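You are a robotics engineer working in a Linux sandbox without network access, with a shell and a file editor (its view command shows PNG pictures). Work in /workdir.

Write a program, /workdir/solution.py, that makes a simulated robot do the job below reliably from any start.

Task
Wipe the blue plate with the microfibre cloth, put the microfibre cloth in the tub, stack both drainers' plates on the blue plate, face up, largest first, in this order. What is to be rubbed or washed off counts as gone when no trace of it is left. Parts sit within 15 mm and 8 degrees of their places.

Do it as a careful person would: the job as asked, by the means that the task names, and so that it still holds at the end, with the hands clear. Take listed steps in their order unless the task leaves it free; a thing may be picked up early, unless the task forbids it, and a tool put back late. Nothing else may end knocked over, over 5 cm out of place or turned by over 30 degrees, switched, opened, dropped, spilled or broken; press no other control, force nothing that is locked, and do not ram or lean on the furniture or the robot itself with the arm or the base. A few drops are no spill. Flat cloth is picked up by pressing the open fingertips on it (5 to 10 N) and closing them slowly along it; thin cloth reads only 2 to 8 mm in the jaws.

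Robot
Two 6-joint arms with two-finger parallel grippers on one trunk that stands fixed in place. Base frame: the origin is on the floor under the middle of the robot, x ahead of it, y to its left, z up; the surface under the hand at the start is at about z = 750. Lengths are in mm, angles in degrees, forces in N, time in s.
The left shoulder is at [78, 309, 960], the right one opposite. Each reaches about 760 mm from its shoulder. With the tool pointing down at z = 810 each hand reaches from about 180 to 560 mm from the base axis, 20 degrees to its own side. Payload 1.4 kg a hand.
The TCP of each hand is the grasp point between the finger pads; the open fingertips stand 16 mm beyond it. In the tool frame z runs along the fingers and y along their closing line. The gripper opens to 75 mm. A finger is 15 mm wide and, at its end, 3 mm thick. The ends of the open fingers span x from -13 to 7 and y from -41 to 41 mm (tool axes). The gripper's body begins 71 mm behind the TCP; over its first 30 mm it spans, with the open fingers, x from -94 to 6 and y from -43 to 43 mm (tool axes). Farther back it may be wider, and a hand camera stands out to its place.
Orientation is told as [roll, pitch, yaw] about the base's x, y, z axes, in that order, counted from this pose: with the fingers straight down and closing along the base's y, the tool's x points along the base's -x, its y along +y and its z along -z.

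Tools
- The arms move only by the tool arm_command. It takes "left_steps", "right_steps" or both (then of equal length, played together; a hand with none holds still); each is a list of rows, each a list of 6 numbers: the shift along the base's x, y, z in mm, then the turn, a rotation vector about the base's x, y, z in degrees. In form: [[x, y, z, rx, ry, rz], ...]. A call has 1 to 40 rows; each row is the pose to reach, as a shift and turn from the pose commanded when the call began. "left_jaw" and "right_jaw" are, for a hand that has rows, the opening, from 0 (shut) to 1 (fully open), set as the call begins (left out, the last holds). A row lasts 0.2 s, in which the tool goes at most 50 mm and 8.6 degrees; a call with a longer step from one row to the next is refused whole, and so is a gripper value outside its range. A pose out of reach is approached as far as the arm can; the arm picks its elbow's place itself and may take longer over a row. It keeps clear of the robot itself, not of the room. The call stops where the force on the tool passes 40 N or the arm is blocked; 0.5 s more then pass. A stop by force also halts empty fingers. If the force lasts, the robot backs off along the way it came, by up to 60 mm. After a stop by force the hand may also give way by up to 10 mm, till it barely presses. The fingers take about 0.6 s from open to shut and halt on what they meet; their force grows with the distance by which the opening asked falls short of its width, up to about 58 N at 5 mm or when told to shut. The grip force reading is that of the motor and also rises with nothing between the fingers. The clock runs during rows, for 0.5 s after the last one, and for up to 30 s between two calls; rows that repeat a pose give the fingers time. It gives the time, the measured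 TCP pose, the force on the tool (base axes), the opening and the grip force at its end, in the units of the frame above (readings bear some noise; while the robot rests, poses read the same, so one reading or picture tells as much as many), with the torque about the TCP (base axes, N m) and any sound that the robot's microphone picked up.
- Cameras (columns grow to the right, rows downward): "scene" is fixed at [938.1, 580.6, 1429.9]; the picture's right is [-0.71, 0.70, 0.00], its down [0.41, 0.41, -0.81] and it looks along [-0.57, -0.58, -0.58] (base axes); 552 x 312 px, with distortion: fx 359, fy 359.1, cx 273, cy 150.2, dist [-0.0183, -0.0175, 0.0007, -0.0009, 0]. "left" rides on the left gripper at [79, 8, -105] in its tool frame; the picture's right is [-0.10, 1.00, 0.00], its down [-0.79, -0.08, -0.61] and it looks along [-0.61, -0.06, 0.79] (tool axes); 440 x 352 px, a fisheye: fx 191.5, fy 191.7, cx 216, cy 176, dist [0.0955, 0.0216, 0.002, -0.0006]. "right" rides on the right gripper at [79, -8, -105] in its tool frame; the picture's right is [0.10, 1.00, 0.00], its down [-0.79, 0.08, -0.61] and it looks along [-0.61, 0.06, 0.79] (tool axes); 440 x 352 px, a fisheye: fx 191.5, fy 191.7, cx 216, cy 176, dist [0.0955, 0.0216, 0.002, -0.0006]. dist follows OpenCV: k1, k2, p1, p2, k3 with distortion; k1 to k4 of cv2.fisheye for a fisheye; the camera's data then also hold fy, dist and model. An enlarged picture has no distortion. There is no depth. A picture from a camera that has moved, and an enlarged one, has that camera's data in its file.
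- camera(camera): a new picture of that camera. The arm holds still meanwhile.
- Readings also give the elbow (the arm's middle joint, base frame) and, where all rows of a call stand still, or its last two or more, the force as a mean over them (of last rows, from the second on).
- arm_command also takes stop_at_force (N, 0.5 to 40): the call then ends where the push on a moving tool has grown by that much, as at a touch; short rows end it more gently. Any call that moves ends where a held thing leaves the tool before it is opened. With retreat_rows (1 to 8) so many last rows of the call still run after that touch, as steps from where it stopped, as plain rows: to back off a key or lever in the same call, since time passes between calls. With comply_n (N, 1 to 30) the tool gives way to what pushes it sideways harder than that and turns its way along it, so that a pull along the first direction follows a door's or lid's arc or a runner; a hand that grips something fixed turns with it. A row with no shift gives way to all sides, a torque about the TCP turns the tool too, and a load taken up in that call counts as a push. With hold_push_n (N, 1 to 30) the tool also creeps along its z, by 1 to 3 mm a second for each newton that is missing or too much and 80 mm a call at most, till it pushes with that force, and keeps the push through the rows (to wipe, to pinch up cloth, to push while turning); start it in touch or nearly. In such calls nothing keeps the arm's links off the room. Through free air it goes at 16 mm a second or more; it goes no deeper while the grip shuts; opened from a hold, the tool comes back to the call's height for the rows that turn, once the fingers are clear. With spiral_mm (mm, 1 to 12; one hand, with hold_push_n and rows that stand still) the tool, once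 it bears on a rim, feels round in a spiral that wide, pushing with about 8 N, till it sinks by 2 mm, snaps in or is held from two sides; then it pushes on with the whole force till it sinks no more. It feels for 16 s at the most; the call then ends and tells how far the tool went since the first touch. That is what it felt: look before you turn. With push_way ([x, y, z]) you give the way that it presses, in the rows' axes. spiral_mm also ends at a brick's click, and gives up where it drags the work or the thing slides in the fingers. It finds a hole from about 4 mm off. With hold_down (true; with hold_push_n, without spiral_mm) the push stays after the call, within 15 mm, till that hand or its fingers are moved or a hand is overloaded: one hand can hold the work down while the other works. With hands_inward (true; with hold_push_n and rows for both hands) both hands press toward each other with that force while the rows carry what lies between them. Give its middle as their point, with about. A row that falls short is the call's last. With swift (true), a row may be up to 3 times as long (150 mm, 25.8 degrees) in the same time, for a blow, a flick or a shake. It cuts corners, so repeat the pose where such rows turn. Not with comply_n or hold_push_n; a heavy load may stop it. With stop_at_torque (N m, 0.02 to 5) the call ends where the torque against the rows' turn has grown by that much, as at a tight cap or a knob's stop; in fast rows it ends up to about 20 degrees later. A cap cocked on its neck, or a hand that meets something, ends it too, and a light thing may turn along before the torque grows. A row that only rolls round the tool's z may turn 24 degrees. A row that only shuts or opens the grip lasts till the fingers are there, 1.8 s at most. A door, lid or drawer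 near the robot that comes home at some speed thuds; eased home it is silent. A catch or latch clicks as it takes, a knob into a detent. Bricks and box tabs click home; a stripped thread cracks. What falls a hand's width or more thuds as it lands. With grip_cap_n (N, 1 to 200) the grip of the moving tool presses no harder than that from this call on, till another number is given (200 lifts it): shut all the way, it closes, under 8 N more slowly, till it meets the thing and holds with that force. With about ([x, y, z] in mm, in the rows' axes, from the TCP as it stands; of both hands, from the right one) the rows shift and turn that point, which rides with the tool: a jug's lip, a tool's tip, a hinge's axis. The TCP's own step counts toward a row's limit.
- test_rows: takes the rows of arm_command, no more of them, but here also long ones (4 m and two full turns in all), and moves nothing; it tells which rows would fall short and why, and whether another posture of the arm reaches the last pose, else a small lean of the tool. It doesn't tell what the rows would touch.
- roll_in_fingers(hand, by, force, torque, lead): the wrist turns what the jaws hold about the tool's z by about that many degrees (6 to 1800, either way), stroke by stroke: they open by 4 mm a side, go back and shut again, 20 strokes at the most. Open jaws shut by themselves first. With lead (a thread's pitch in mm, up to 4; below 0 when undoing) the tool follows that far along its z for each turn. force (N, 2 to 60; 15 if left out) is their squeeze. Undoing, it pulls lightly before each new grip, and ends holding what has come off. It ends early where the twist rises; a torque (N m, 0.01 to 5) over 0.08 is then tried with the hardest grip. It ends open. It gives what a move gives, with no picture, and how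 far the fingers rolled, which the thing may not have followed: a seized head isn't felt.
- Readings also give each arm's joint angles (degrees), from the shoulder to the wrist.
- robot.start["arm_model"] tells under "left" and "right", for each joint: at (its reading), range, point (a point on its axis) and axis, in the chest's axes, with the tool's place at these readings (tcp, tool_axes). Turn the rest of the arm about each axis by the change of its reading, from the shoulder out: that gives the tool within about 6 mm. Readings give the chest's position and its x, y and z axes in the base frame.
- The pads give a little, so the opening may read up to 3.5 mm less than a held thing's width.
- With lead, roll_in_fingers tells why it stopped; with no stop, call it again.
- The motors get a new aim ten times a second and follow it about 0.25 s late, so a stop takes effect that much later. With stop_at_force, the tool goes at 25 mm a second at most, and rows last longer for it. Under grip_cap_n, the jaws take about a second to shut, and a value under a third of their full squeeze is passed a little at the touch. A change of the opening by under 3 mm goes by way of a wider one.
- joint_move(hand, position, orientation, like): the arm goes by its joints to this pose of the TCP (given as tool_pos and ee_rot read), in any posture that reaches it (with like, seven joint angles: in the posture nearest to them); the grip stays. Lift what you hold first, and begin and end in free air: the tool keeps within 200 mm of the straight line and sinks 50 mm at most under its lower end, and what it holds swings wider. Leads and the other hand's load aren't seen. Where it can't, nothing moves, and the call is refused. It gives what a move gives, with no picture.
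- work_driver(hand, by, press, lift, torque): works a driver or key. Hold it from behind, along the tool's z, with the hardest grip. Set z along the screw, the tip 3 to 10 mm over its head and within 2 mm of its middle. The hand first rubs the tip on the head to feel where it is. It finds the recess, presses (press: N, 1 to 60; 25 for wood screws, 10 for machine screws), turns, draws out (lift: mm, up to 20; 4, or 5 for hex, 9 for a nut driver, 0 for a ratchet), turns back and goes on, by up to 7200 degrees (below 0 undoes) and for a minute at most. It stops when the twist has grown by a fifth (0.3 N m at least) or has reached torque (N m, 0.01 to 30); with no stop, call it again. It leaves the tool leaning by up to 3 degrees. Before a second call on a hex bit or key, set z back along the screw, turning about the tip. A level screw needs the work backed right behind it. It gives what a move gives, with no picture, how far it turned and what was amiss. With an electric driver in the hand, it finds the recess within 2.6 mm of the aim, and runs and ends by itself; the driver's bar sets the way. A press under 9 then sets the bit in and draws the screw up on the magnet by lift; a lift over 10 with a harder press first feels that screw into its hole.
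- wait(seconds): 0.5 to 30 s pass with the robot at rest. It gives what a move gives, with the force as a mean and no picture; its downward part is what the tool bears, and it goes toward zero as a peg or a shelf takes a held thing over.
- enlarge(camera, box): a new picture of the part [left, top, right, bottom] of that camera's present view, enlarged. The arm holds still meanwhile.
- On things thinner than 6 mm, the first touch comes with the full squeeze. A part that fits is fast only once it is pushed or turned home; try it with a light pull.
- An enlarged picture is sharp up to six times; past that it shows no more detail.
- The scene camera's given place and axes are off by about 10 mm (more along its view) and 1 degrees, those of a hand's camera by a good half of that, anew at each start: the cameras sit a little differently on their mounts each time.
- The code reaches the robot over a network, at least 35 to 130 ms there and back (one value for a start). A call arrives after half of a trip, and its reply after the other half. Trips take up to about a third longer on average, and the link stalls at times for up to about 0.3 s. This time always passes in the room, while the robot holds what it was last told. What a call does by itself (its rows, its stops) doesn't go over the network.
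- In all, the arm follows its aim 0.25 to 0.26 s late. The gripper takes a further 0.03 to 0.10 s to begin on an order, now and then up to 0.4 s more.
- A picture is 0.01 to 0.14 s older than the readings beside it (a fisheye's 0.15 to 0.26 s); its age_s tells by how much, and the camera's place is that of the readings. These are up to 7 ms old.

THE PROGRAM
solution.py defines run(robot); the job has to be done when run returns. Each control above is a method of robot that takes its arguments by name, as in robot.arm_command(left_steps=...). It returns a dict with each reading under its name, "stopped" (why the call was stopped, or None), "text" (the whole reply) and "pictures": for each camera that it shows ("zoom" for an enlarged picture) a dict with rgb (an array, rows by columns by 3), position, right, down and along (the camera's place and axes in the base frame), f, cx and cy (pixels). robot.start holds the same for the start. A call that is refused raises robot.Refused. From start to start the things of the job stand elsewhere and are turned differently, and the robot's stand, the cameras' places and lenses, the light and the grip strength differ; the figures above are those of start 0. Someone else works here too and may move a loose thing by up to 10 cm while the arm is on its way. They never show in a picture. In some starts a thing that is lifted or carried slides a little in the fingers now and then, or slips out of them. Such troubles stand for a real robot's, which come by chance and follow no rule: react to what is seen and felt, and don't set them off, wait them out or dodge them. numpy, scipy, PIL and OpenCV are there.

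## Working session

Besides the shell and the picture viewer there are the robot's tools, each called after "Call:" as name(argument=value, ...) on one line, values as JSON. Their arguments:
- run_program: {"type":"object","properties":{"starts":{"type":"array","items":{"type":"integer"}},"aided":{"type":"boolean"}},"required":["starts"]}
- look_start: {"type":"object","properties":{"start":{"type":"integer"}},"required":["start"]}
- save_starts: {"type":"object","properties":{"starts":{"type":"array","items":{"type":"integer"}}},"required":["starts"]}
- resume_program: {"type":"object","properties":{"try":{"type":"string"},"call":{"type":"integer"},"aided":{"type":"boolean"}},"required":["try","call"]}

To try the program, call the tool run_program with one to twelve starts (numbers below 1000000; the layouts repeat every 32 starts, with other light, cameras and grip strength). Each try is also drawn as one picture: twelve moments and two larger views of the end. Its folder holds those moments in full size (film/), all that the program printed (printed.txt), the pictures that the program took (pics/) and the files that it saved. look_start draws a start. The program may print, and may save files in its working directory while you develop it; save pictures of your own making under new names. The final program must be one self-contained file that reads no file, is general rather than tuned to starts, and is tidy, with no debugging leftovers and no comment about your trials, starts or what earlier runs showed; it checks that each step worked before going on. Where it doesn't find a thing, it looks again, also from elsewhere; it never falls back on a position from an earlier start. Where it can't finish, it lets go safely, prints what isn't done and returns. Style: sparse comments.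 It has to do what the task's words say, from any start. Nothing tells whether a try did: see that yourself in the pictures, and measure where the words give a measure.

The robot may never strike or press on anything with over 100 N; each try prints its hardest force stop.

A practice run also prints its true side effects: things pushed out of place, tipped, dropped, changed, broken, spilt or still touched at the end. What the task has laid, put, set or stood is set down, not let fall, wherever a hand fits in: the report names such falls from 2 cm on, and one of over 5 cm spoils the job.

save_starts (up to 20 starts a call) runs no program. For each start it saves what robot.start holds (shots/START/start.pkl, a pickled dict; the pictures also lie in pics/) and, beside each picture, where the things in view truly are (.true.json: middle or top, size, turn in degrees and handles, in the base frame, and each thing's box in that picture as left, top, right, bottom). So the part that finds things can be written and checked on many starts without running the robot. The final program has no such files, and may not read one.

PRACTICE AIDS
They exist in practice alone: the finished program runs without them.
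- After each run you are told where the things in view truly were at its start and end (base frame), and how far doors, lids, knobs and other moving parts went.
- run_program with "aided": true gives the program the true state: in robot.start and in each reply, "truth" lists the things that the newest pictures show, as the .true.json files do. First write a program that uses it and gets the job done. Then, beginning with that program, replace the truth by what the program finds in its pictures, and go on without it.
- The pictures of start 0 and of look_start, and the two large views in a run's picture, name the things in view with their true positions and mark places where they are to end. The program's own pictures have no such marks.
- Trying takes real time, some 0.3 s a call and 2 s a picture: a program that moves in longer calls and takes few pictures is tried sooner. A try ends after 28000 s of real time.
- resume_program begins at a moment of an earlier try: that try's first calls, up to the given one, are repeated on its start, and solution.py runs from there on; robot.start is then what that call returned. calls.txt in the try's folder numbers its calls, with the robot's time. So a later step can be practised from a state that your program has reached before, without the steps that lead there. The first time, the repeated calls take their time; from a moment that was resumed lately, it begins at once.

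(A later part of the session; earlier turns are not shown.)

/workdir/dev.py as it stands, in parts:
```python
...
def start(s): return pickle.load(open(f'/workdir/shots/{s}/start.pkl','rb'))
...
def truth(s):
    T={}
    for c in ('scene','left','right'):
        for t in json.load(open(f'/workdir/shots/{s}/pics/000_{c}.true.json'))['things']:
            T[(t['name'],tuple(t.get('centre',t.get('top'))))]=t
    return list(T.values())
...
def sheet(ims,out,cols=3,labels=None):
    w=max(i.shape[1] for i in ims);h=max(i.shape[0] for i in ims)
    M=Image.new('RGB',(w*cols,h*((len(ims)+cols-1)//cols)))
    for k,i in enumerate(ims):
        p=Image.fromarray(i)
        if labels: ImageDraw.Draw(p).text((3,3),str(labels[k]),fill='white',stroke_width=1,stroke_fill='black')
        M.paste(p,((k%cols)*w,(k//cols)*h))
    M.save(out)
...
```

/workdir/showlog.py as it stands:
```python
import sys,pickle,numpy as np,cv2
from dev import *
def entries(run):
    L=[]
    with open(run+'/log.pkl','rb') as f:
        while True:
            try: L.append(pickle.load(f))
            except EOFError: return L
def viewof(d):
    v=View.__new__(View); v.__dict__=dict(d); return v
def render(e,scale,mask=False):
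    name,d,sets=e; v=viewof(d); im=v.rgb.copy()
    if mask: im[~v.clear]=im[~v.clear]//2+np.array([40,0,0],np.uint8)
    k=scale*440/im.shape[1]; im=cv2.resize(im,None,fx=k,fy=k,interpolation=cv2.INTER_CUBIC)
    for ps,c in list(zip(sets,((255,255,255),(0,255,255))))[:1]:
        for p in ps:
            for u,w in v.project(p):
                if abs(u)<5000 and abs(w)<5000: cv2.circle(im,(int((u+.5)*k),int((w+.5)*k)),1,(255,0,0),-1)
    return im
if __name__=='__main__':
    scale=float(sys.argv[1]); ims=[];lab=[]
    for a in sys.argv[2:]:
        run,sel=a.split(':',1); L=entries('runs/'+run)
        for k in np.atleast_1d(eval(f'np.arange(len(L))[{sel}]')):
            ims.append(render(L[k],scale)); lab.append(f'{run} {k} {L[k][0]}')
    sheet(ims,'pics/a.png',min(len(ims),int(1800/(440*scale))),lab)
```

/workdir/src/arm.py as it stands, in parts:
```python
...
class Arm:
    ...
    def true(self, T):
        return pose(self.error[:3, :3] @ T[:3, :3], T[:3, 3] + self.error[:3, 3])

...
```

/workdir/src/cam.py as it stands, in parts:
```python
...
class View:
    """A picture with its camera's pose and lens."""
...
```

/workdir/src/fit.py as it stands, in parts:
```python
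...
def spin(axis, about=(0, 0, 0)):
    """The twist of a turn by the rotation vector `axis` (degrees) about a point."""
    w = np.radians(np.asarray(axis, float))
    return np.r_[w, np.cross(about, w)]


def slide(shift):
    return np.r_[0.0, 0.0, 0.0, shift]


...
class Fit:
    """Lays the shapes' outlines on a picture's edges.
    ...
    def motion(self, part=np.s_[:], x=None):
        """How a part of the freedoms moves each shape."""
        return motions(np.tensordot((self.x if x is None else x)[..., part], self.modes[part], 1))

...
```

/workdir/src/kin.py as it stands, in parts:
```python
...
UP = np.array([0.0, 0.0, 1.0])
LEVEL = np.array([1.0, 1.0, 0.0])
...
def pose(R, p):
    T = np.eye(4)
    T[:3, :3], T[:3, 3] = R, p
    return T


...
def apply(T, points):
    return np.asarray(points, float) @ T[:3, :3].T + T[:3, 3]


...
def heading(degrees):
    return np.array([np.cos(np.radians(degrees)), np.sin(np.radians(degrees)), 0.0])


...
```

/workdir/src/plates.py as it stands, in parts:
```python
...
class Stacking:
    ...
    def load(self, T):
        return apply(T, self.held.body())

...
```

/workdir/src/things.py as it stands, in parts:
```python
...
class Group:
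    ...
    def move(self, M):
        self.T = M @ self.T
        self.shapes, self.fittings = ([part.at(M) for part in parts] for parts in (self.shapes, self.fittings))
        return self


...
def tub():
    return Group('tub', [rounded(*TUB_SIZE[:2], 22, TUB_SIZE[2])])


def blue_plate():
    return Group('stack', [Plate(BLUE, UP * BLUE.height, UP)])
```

View /workdir/pics/a.png

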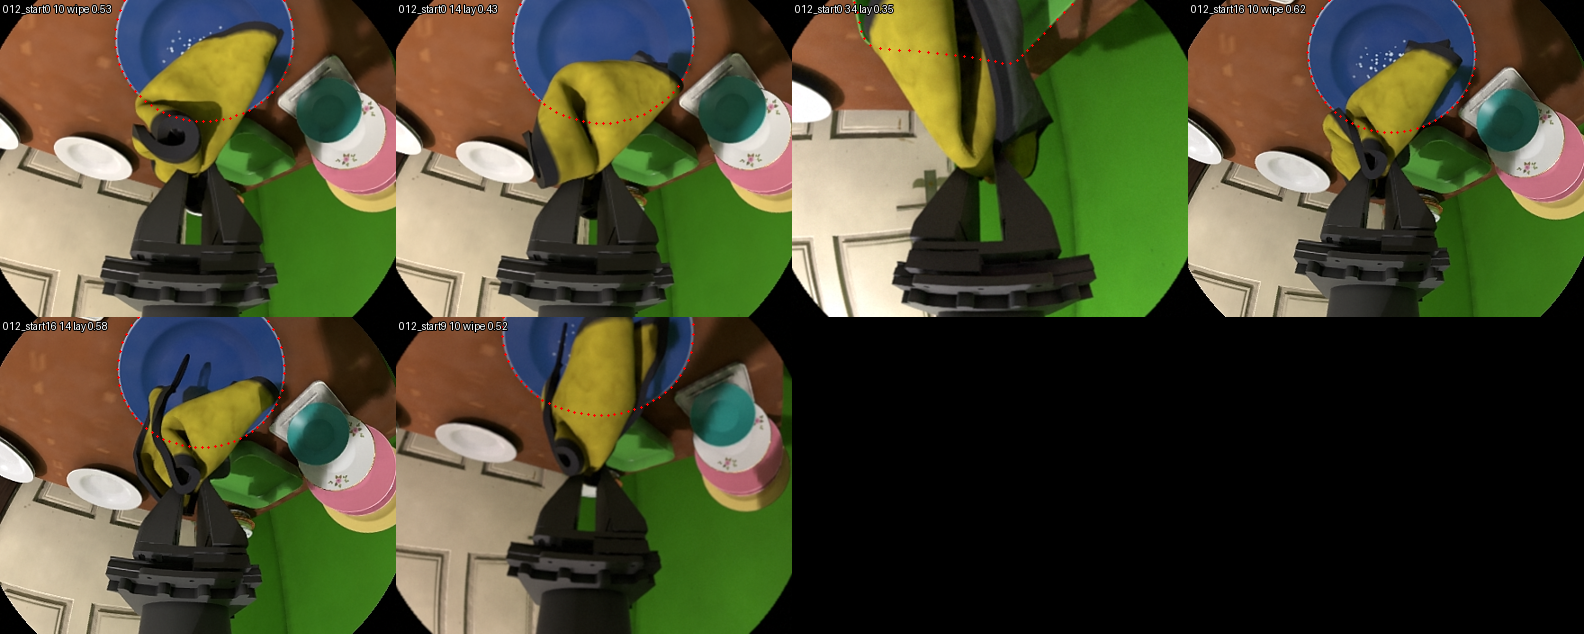

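```bash
cd /workdir && for s in 16 24; do grep -v "stance" runs/012_start$s/trace.txt | grep -E "push|zoom|jaw0|> wipe|> lay|in_tub|patch" | cut -c1-170; echo; done; python3 - <<'EOF'
from showlog import *
ims=[]
for s in (0,16,24):
    for name,d,sets in entries(f'runs/012_start{s}'):
        if name=='zoom': print(d['rgb'].shape, d['f']); ims.append(cv2.resize(d['rgb'],(600,int(600*d['rgb'].shape[0]/d['rgb'].shape[1]))))
sheet(ims,'pics/a.png',3,['0','16','24'])
EOF
```

```text
   4.4 c8    patch#7 (18144, array([ 598.7, -316.4,  778. ])) T:cloth [627.0, -321.0, 767.0] top 800.0 blue [490.0, -90.0]
  11.3 c11   patch#8 (18711, array([ 618.3, -313.2,  778. ])) T:cloth [627.0, -321.0, 767.0] top 800.0 blue [490.0, -90.0]
  16.6 c14   r n6  push [ 625. -314.  777.] lag [-2.  0. 12.] op 74.9 F [-1.  0.  4.] T:cloth [628.0, -320.0, 764.0] top 801.0 blue [490.0, -90.0] 
  22.6 c15   r n6 jaw0  [ 629. -314.  775.] lag [-4. -0.  2.] op 16.8 F [-5. -0.  4.] T:cloth [630.0, -318.0, 766.0] top 801.0 blue [490.0, -90.0] 
  23.8 c16   r n3 jaw0  [ 629. -314.  775.] lag [0. 0. 0.] op 11.9 F [-2. -0.  4.] T:cloth [631.0, -318.0, 766.0] top 800.0 blue [490.0, -90.0] 
  26.0 c17  > wipe right
  33.7 c21   r n7  push [490. -88. 806.] lag [-1. -0. 21.] op 11.2 F [1. 0. 1.] T:cloth [493.0, -90.0, 787.0] top 834.0 blue [490.0, -90.0] 
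  42.4 c22   r n40  push [530. -78. 778.] lag [-41. -11.  29.] op 11.2 F [9. 2. 7.] T:cloth [530.0, -79.0, 777.0] top 822.0 blue [490.0, -90.0] 
  51.0 c23   r n40  push [493. -81. 777.] lag [-4. -9.  1.] op 11.2 F [7. 1. 7.] T:cloth [498.0, -81.0, 775.0] top 817.0 blue [490.0, -90.0] 
  55.7 c28   zoom#12
  55.7 c28  > lay right stack
  70.0 c36   patch#15 (14778, array([ 468.1, -106.1,  778. ])) T:cloth [488.0, -90.0, 780.0] top 826.0 blue [490.0, -90.0]
  71.4 c38   patch#16 (17307, array([ 475.4, -103.4,  778. ])) T:cloth [488.0, -90.0, 780.0] top 826.0 blue [490.0, -90.0]
  76.6 c41   l n6  push [ 483. -112.  792.] lag [-4.  4.  7.] op 74.9 F [-4.  3.  5.] T:cloth [492.0, -91.0, 775.0] top 811.0 blue [490.0, -90.0] 
  82.6 c42   l n6 jaw0  [ 486. -113.  792.] lag [-3.  1.  1.] op 18.5 F [-3.  2.  4.] T:cloth [493.0, -94.0, 776.0] top 806.0 blue [490.0, -90.0] 
  83.8 c43   l n3 jaw0  [ 486. -113.  792.] lag [-0.  0.  0.] op 13.6 F [-3.  2.  5.] T:cloth [493.0, -94.0, 776.0] top 807.0 blue [490.0, -90.0] 
  85.9 c44  > lay left tub
  98.5 c52  > lay left tub
 110.9 c60  > lay left tub
 122.6 c68  > lay left tub

   4.5 c8    patch#7 (18792, array([ 564.3, -176.8,  778. ])) T:cloth [577.0, -171.0, 767.0] top 800.0 blue [440.0, 60.0]
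  10.9 c11   patch#8 (19125, array([ 569.5, -176.2,  778. ])) T:cloth [577.0, -171.0, 767.0] top 800.0 blue [440.0, 60.0]
  16.4 c14   r n6  push [ 572. -175.  784.] lag [-0.  0.  6.] op 75.0 F [-3. -0.  5.] T:cloth [577.0, -171.0, 764.0] top 800.0 blue [440.0, 60.0] 
  23.0 c15   r n6 jaw0  [ 575. -179.  781.] lag [-2.  4.  2.] op 16.0 F [3. 0. 4.] T:cloth [579.0, -175.0, 765.0] top 801.0 blue [440.0, 60.0] 
  24.2 c16   r n3 jaw0  [ 574. -180.  781.] lag [0. 0. 0.] op 12.2 F [3. 0. 5.] T:cloth [579.0, -176.0, 766.0] top 801.0 blue [440.0, 60.0] 
  26.5 c17  > wipe right
  34.2 c21   r n7  push [442.  58. 810.] lag [-1. -1. 22.] op 11.3 F [ 0. -1.  2.] T:cloth [450.0, 65.0, 781.0] top 828.0 blue [440.0, 60.0] 
  42.8 c22   r n40  push [480.  78. 786.] lag [-40. -24.  24.] op 11.3 F [7. 3. 6.] T:cloth [489.0, 84.0, 775.0] top 808.0 blue [440.0, 60.0] 
  51.4 c23   r n40  push [445.  67. 785.] lag [ -6. -13.   1.] op 11.3 F [8. 4. 6.] T:cloth [459.0, 76.0, 776.0] top 816.0 blue [440.0, 60.0] 
  57.7 c28   zoom#12
  57.7 c28  > lay right stack
  72.2 c36   patch#15 (18396, array([436. ,  26.7, 778. ])) T:cloth [443.0, 61.0, 778.0] top 813.0 blue [440.0, 60.0]
  73.5 c38   patch#16 (20007, array([434.3,  33.5, 778. ])) T:cloth [443.0, 61.0, 778.0] top 813.0 blue [440.0, 60.0]
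  78.6 c41   l n6  push [438.  32. 788.] lag [-1.  0.  8.] op 75.0 F [-0. -1.  4.] T:cloth [445.0, 61.0, 774.0] top 818.0 blue [440.0, 60.0] 
  84.8 c42   l n6 jaw0  [441.  35. 786.] lag [-3. -3.  2.] op 15.8 F [-4.  3.  4.] T:cloth [445.0, 58.0, 775.0] top 821.0 blue [440.0, 60.0] 
  86.0 c43   l n3 jaw0  [441.  35. 786.] lag [-0.  0. -0.] op 12.3 F [-5.  4.  4.] T:cloth [445.0, 58.0, 776.0] top 821.0 blue [440.0, 60.0] 
  88.2 c44  > lay left tub
  97.9 c49  > in_tub left
  99.3 c51   fit#19 in_tub 0.71 [0.8] x [-0.1  0.3 -0.3 -0.4 -0.1 -0.  -0.2 -0.  -0.1] 
  99.3 c51   patch#20 (15354, array([593.6, 307. , 795. ])) T:cloth [595.0, 321.0, 777.0] top 823.0 blue [440.0, 60.0]
  99.3 c51   < in_tub False
 101.6 c54   patch#21 (18486, array([615.3, 311.9, 778. ])) T:cloth [595.0, 321.0, 777.0] top 823.0 blue [440.0, 60.0]
 106.6 c57   l n6  push [622. 313. 785.] lag [-3. -1. 10.] op 74.5 F [ 0. -1.  4.] T:cloth [599.0, 321.0, 774.0] top 820.0 blue [440.0, 60.0] 
 112.6 c58   l n6 jaw0  [628. 316. 785.] lag [-5. -3.  0.] op 17.8 F [7. 1. 5.] T:cloth [603.0, 324.0, 775.0] top 830.0 blue [440.0, 60.0] 
 113.8 c59   l n3 jaw0  [627. 318. 785.] lag [ 0. -2. -0.] op 14.0 F [-3. -0.  3.] T:cloth [603.0, 324.0, 776.0] top 830.0 blue [440.0, 60.0] 
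 116.0 c60  > lay left tub
 123.9 c65  > in_tub left
 125.3 c67   fit#24 in_tub 0.74 [0.8] x [ 0.2  0.5 -0.1  0.1 -0.1  0.1  0.1 -0.1  0. ] 
 125.3 c67   patch#25 (12456, array([560.7, 293.8, 795. ])) T:cloth [572.0, 309.0, 778.0] top 825.0 blue [440.0, 60.0]
 125.3 c67   < in_tub True

(440, 440, 3) [1010.3 1010.3]
(440, 440, 3) [1004.7 1004.7]
(440, 440, 3) [977.8 977.8]
```

View /workdir/pics/a.png

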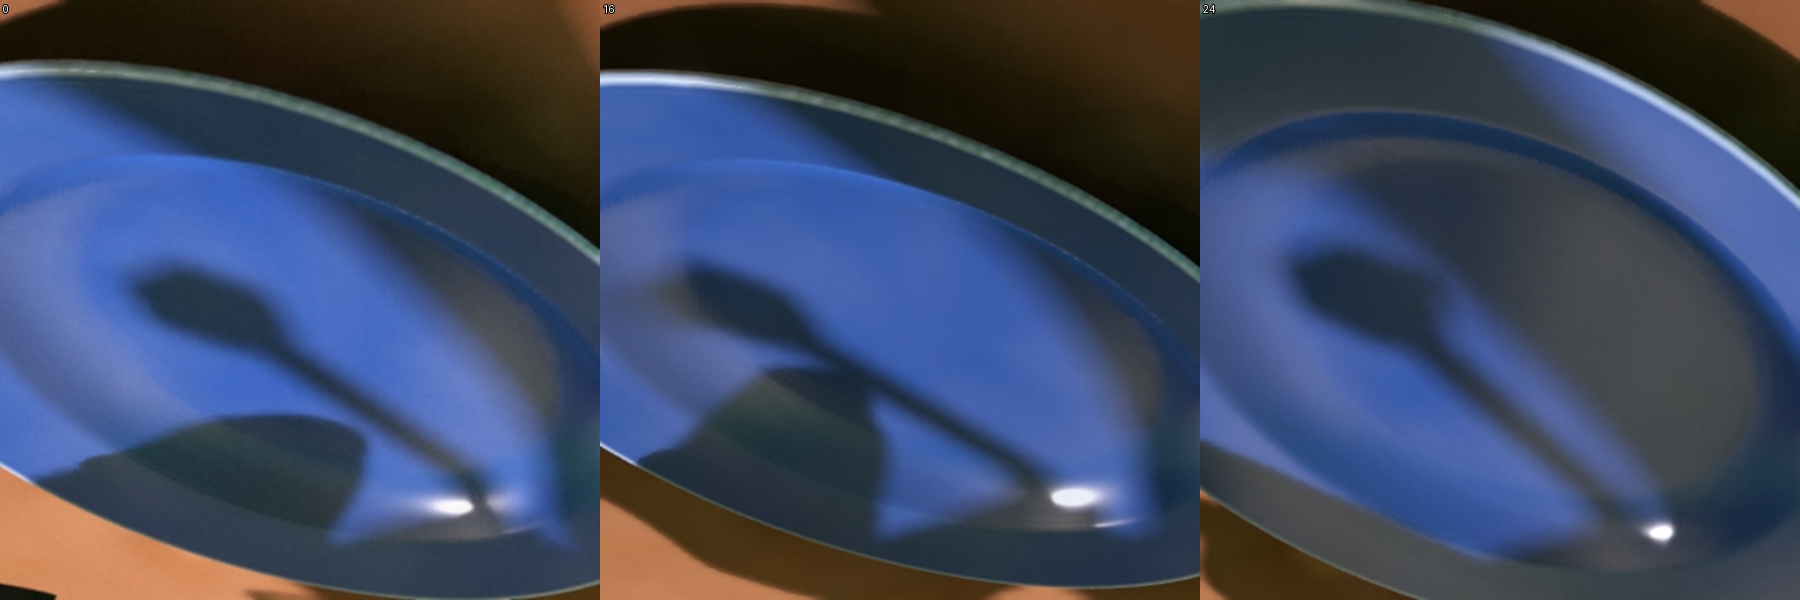

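```bash
cd /workdir && python3 showlog.py 1.0 "012_start24:[16,19,20,24]"; ls runs/012_start24/ runs/012_start24/film; sed -n 14,18p runs/012_start24/calls.txt | cut -c1-400; cat dev.py
```

```text
runs/012_start24/:
calls.txt
film
film.png
log.pkl
pics
printed.txt
solution.py
trace.txt

runs/012_start24/film:
00_0s.png
01_11s.png
02_16s.png
03_30s.png
04_51s.png
05_63s.png
06_70s.png
07_85s.png
08_98s.png
09_113s.png
10_121s.png
11_129s.png
14 12.8 s arm_command
15 14.6 s arm_command
16 16.4 s arm_command
17 23.0 s arm_command
18 24.2 s arm_command
import pickle,sys,json,glob,time,os
import numpy as np
from PIL import Image, ImageDraw
np.set_printoptions(precision=1,suppress=True,linewidth=170)
PARTS=os.environ.get('PARTS','kin cam fit things arm').split()
for _p in PARTS: exec(compile(open(f'/workdir/src/{_p}.py').read(),_p,'exec'),globals())
def start(s): return pickle.load(open(f'/workdir/shots/{s}/start.pkl','rb'))
def chains(d):
    chest=pose(np.array(d['chest axes']).T,d['chest position'])
    return {s:Chain(d['arm_model'][s],chest) for s in ('left','right')}
def truth(s):
    T={}
    for c in ('scene','left','right'):
        for t in json.load(open(f'/workdir/shots/{s}/pics/000_{c}.true.json'))['things']:
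            T[(t['name'],tuple(t.get('centre',t.get('top'))))]=t
    return list(T.values())
def tool_of(d,side):
    return pose(Rotation.from_euler('xyz',d[side+'_ee_rot'],degrees=True).as_matrix()@TOOL_DOWN,d[side+'_tool_pos'])
def true_rims(tr):
    out=[]
    dr=[t for t in tr if t['name']=='plate drainer']
    for t in tr:
        if t['name'] in('blue plate','enamel plate','snack plate','cake plate','sambal dish'):
            if t['tilt']>40:
                d=min(dr,key=lambda d:abs(d['centre'][1]-t['centre'][1]))
                n=heading(d['yaw'])*np.sin(np.radians(70))+UP*np.cos(np.radians(70))
            else: n=UP
            r=Rim(np.array(t['centre'])+n*(t['size'][2]/2-1.5),n,t['size'][0]/2-0.5); r.name=t['name']; out.append(r)
    return out
def loadpic(path):
    p=json.load(open(path[:-4]+'.json')); p['rgb']=np.array(Image.open(path).convert('RGB')); return p
def draw(view,rims,scale=2,cols=((255,255,0),(0,255,255),(255,0,255),(0,255,0)),img=None,mask=True):
    im=view.rgb.copy()
    if mask: im[~view.clear]=im[~view.clear]//2+np.array([40,0,0],np.uint8)
    im=cv2.resize(im,None,fx=scale,fy=scale,interpolation=cv2.INTER_CUBIC)
    for rs,c in zip(rims,cols):
        for r in rs:
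            for u,v in view.project(r.points(60)):
                if abs(u)<5000 and abs(v)<5000: cv2.circle(im,(int((u+.5)*scale),int((v+.5)*scale)),1,c,-1)
    return im
def sheet(ims,out,cols=3,labels=None):
    w=max(i.shape[1] for i in ims);h=max(i.shape[0] for i in ims)
    M=Image.new('RGB',(w*cols,h*((len(ims)+cols-1)//cols)))
    for k,i in enumerate(ims):
        p=Image.fromarray(i)
        if labels: ImageDraw.Draw(p).text((3,3),str(labels[k]),fill='white',stroke_width=1,stroke_fill='black')
        M.paste(p,((k%cols)*w,(k//cols)*h))
    M.save(out)
def kabsch(A,B):
    a,b=A.mean(0),B.mean(0); R=Rotation.align_vectors(B-b,A-a)[0].as_matrix(); return pose(R,b-R@a)
```

View /workdir/pics/a.png

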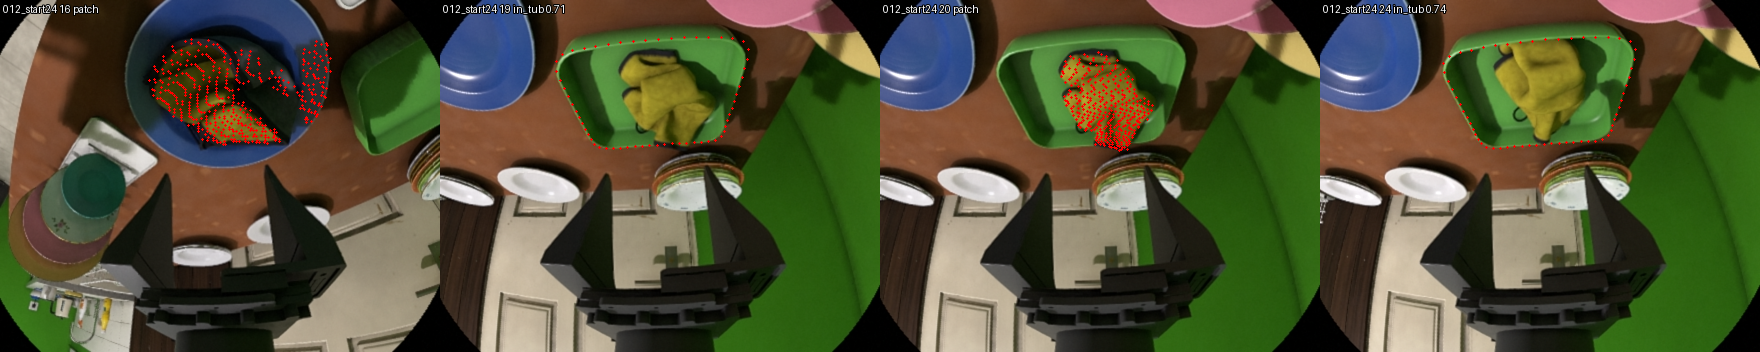

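```bash
cd /workdir && python3 - <<'EOF'
from dev import *
ims=[];lab=[]
for s in sorted(int(x) for x in os.listdir('shots')):
    th=json.load(open(f'shots/{s}/pics/000_scene.true.json'))['things']
    d=start(s)
    print(s,np.round(d['pictures']['scene']['position']),[(t['name'][:4],t['box']) for t in th if t['name'] in('tub','blue plate')])
    if s in (2,5,9,13,17,20,24,27,30): ims.append(np.asarray(d['pictures']['scene']['rgb'])); lab.append(s)
sheet(ims,'pics/a.png',3,lab)
EOF
```

```text
0 [ 938.  581. 1430.] [('blue', [181, 156, 270, 215])]
2 [ 928.  706. 1841.] [('blue', [216, 164, 293, 225]), ('tub', [220, 230, 312, 315])]
3 [ 502.  597. 1634.] [('blue', [231, 135, 301, 192])]
4 [ 826.  521. 1574.] [('blue', [217, 144, 293, 203])]
5 [ 807.  538. 1587.] [('blue', [212, 146, 291, 208])]
6 [ 822.  516. 1623.] [('blue', [206, 145, 284, 208])]
7 [ 697.  506. 1654.] [('blue', [229, 146, 302, 207])]
8 [ 875.  550. 1516.] [('blue', [202, 143, 283, 203])]
9 [ 829.  551. 1644.] [('blue', [205, 161, 281, 224])]
10 [ 812.  682. 1454.] [('blue', [189, 154, 272, 209])]
11 [-231.  587. 1376.] [('blue', [266, 145, 335, 197])]
12 [ 849.  514. 1556.] [('blue', [195, 155, 280, 221]), ('tub', [208, 224, 318, 318])]
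13 [ 620.  600. 1602.] [('blue', [234, 142, 307, 201]), ('tub', [210, 206, 289, 297])]
14 [ 803.  646. 1563.] [('blue', [204, 151, 282, 210]), ('tub', [196, 215, 292, 317])]
15 [ 922.  636. 1471.] [('blue', [194, 151, 281, 212]), ('tub', [202, 216, 317, 318])]
16 [ 962.  404. 1583.] [('blue', [195, 145, 282, 212])]
17 [ 819.  432. 1669.] [('blue', [231, 155, 308, 221]), ('tub', [245, 225, 343, 318])]
18 [ 958.  278. 1688.] [('blue', [228, 148, 308, 216])]
19 [ 955.  799. 1898.] [('blue', [215, 159, 287, 216])]
20 [ 822.  368. 1659.] [('blue', [208, 149, 294, 223]), ('tub', [233, 227, 340, 318])]
21 [ 954.  591. 1996.] [('blue', [225, 153, 296, 215])]
22 [ 854.  761. 1424.] [('blue', [189, 149, 276, 205])]
23 [ 817.  541. 1522.] [('blue', [208, 154, 290, 216])]
24 [ 764.  607. 1601.] [('blue', [201, 149, 278, 211]), ('tub', [200, 217, 297, 319])]
25 [ 880.  466. 1527.] [('blue', [214, 155, 297, 218])]
26 [ 849.  599. 1604.] [('blue', [205, 155, 282, 217])]
27 [ 363.  519. 1680.] [('blue', [223, 140, 293, 198])]
28 [ 637.  573. 1649.] [('blue', [223, 141, 296, 201])]
29 [ 775.  430. 1676.] [('blue', [225, 152, 296, 214])]
30 [ 889.  504. 1985.] [('blue', [230, 145, 303, 208])]
31 [ 925.  573. 1459.] [('blue', [192, 161, 280, 223]), ('tub', [207, 224, 325, 317])]
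33 [ 913.  627. 1890.] [('blue', [225, 154, 298, 214]), ('tub', [228, 219, 315, 307])]
65 [ 861.  524. 1501.] [('blue', [211, 153, 296, 216])]
```

View /workdir/pics/a.png

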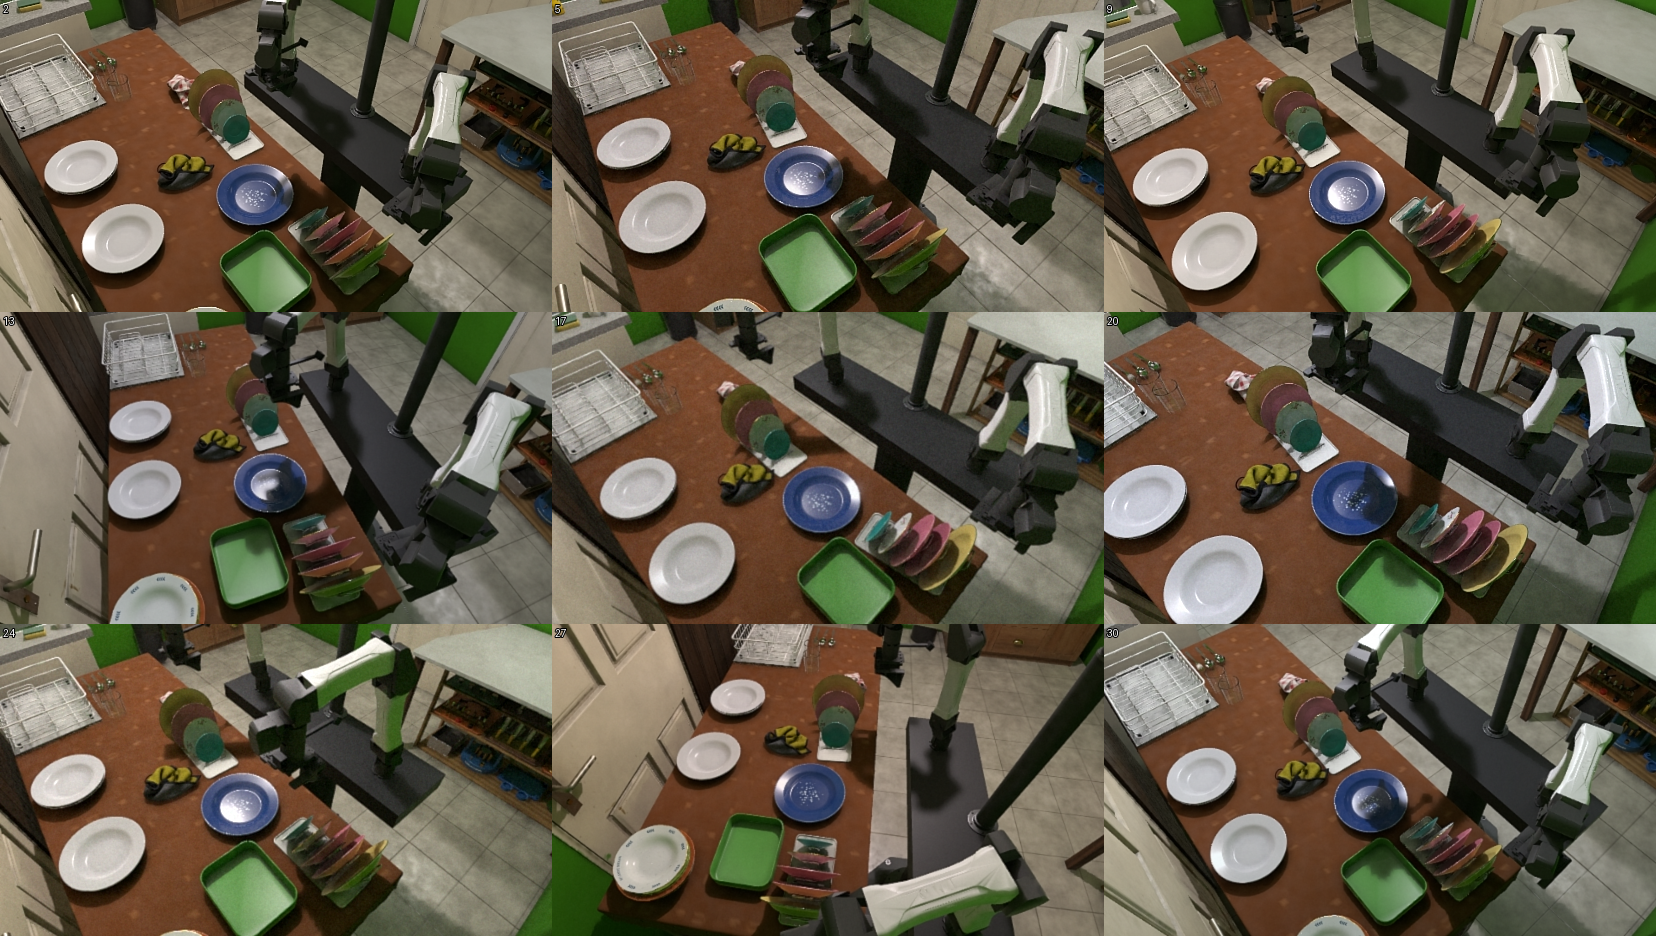

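```bash
cd /workdir && cat > t10.py <<'EOF'
from dev import *
def ov(view,g,tries=3000):
    fr=[(slide(50*w),None) for w in np.eye(3)[:2]]+[(spin(6*UP,g.middle),None)]
    f=Fit(view,g.shapes,fr,tries=tries); return f.score,(apply(f.motion()[0],g.middle)-g.middle)[:2]
rng=np.random.default_rng(0)
def groups(s):
    b=np.array([t for t in truth(s) if t['name']=='blue plate'][0]['centre'])*LEVEL+UP*750
    return blue_plate().move(pose(np.eye(3),b)),tub().move(pose(np.eye(3),b+[145,240,0]))
out=[]
for s in [x for x in range(32) if x!=1]:
    v=View(start(s)['pictures']['scene']); row=[]
    for g in groups(s):
        sc,d=ov(v,g); m=100*heading(rng.uniform(0,360)); sc2,d2=ov(v,g.move(pose(np.eye(3),m)))
        row.append('%.2f %s|%.2f %s'%(sc,d.round(),sc2,(d2+m[:2]-d).round()))
    print(s,*row)
for s in (0,16,24):
    p=dict(start(s)['pictures']['scene'])
    for f in sorted(glob.glob(f'runs/012_start{s}/film/*.png')):
        im=np.array(Image.open(f).convert('RGB'))
        if im.shape!=np.asarray(p['rgb']).shape: print(im.shape); break
        p['rgb']=im; print(s,f[-10:],*['%.2f %s'%ov(View(p),g) for g in groups(s)])
EOF
python3 t10.py
```

```text
0 0.88 [10. -7.]|0.87 [-0. -0.] 0.78 [ 8. -5.]|0.76 [-0.  1.]
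2 0.84 [41. 29.]|0.85 [1. 0.] 0.71 [41. 31.]|0.70 [0. 0.]
3 0.90 [  5. -29.]|0.89 [ 0. -0.] 0.78 [ -1. -27.]|0.77 [ 0. -0.]
4 0.89 [-14. -20.]|0.89 [-0. -0.] 0.74 [-11. -22.]|0.72 [ 0. -1.]
5 0.83 [-8.  3.]|0.83 [-1. -0.] 0.80 [-4.  6.]|0.78 [ 0. -0.]
6 0.80 [ -5. -11.]|0.78 [ 2. -0.] 0.82 [ 1. -7.]|0.80 [ 0. -0.]
7 0.89 [-6. 11.]|0.87 [ 0. -0.] 0.76 [-4. 10.]|0.74 [ 0. -0.]
8 0.64 [-15. -27.]|0.65 [ 1. -1.] 0.78 [-10. -23.]|0.75 [0. 0.]
9 0.89 [17. 13.]|0.87 [ 0. -0.] 0.70 [15. 13.]|0.67 [-0. -0.]
10 0.89 [ 8. 13.]|0.87 [-0.  0.] 0.64 [6. 6.]|0.62 [-0.  0.]
11 0.47 [ 27. -18.]|0.46 [0. 0.] 0.53 [ 35. -11.]|0.51 [1. 0.]
12 0.88 [18. -1.]|0.86 [-0. -0.] 0.71 [14.  3.]|0.69 [-0. -0.]
13 0.87 [-17.  -2.]|0.86 [-0. -0.] 0.77 [-16.  -3.]|0.75 [-0.  0.]
14 0.90 [13. -7.]|0.88 [ 0. -0.] 0.76 [13. -8.]|0.75 [0. 0.]
15 0.87 [  3. -11.]|0.86 [-0. -0.] 0.78 [ 1. -6.]|0.77 [-0. -0.]
16 0.75 [-11. -29.]|0.76 [-0. -1.] 0.79 [ -9. -25.]|0.78 [-1.  0.]
17 0.90 [-24.  12.]|0.88 [0. 0.] 0.73 [-22.   7.]|0.69 [-0. -1.]
18 0.58 [-28.  -1.]|0.58 [-2.  1.] 0.81 [-24.   4.]|0.79 [-0.  0.]
19 0.90 [-13.  22.]|0.89 [-0.  0.] 0.72 [-5. 24.]|0.70 [ 0. -1.]
20 0.89 [ 21. -21.]|0.88 [ 0. -0.] 0.79 [ 21. -16.]|0.77 [-0.  0.]
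21 0.86 [-30. -14.]|0.87 [-1. -1.] 0.81 [-26. -11.]|0.80 [-0.  0.]
22 0.89 [ 4. -9.]|0.88 [-0. -0.] 0.71 [ 7. -8.]|0.69 [-0.  0.]
23 0.87 [-1. 21.]|0.86 [-0.  0.] 0.77 [-2. 23.]|0.74 [ 0. -1.]
24 0.80 [  6. -17.]|0.73 [5. 2.] 0.82 [ 10. -11.]|0.81 [-0. -0.]
25 0.87 [7. 7.]|0.86 [0. 0.] 0.74 [ 4. 10.]|0.73 [ 0. -0.]
26 0.90 [6. 6.]|0.89 [ 0. -0.] 0.75 [ 3. 12.]|0.74 [-0.  1.]
27 0.90 [19.  5.]|0.89 [ 0. -0.] 0.74 [17.  5.]|0.73 [-4.  0.]
28 0.87 [ 7. -8.]|0.85 [-0.  0.] 0.80 [ 7. -6.]|0.78 [ 3. -0.]
29 0.89 [-1.  4.]|0.87 [-0.  0.] 0.63 [-4.  5.]|0.59 [ 0. -9.]
30 0.88 [-9.  8.]|0.87 [0. 0.] 0.79 [-7.  7.]|0.77 [1. 0.]
31 0.86 [18.  8.]|0.84 [-0.  0.] 0.63 [10. 14.]|0.63 [0. 0.]
(400, 640, 3)
(400, 640, 3)
(400, 640, 3)
```

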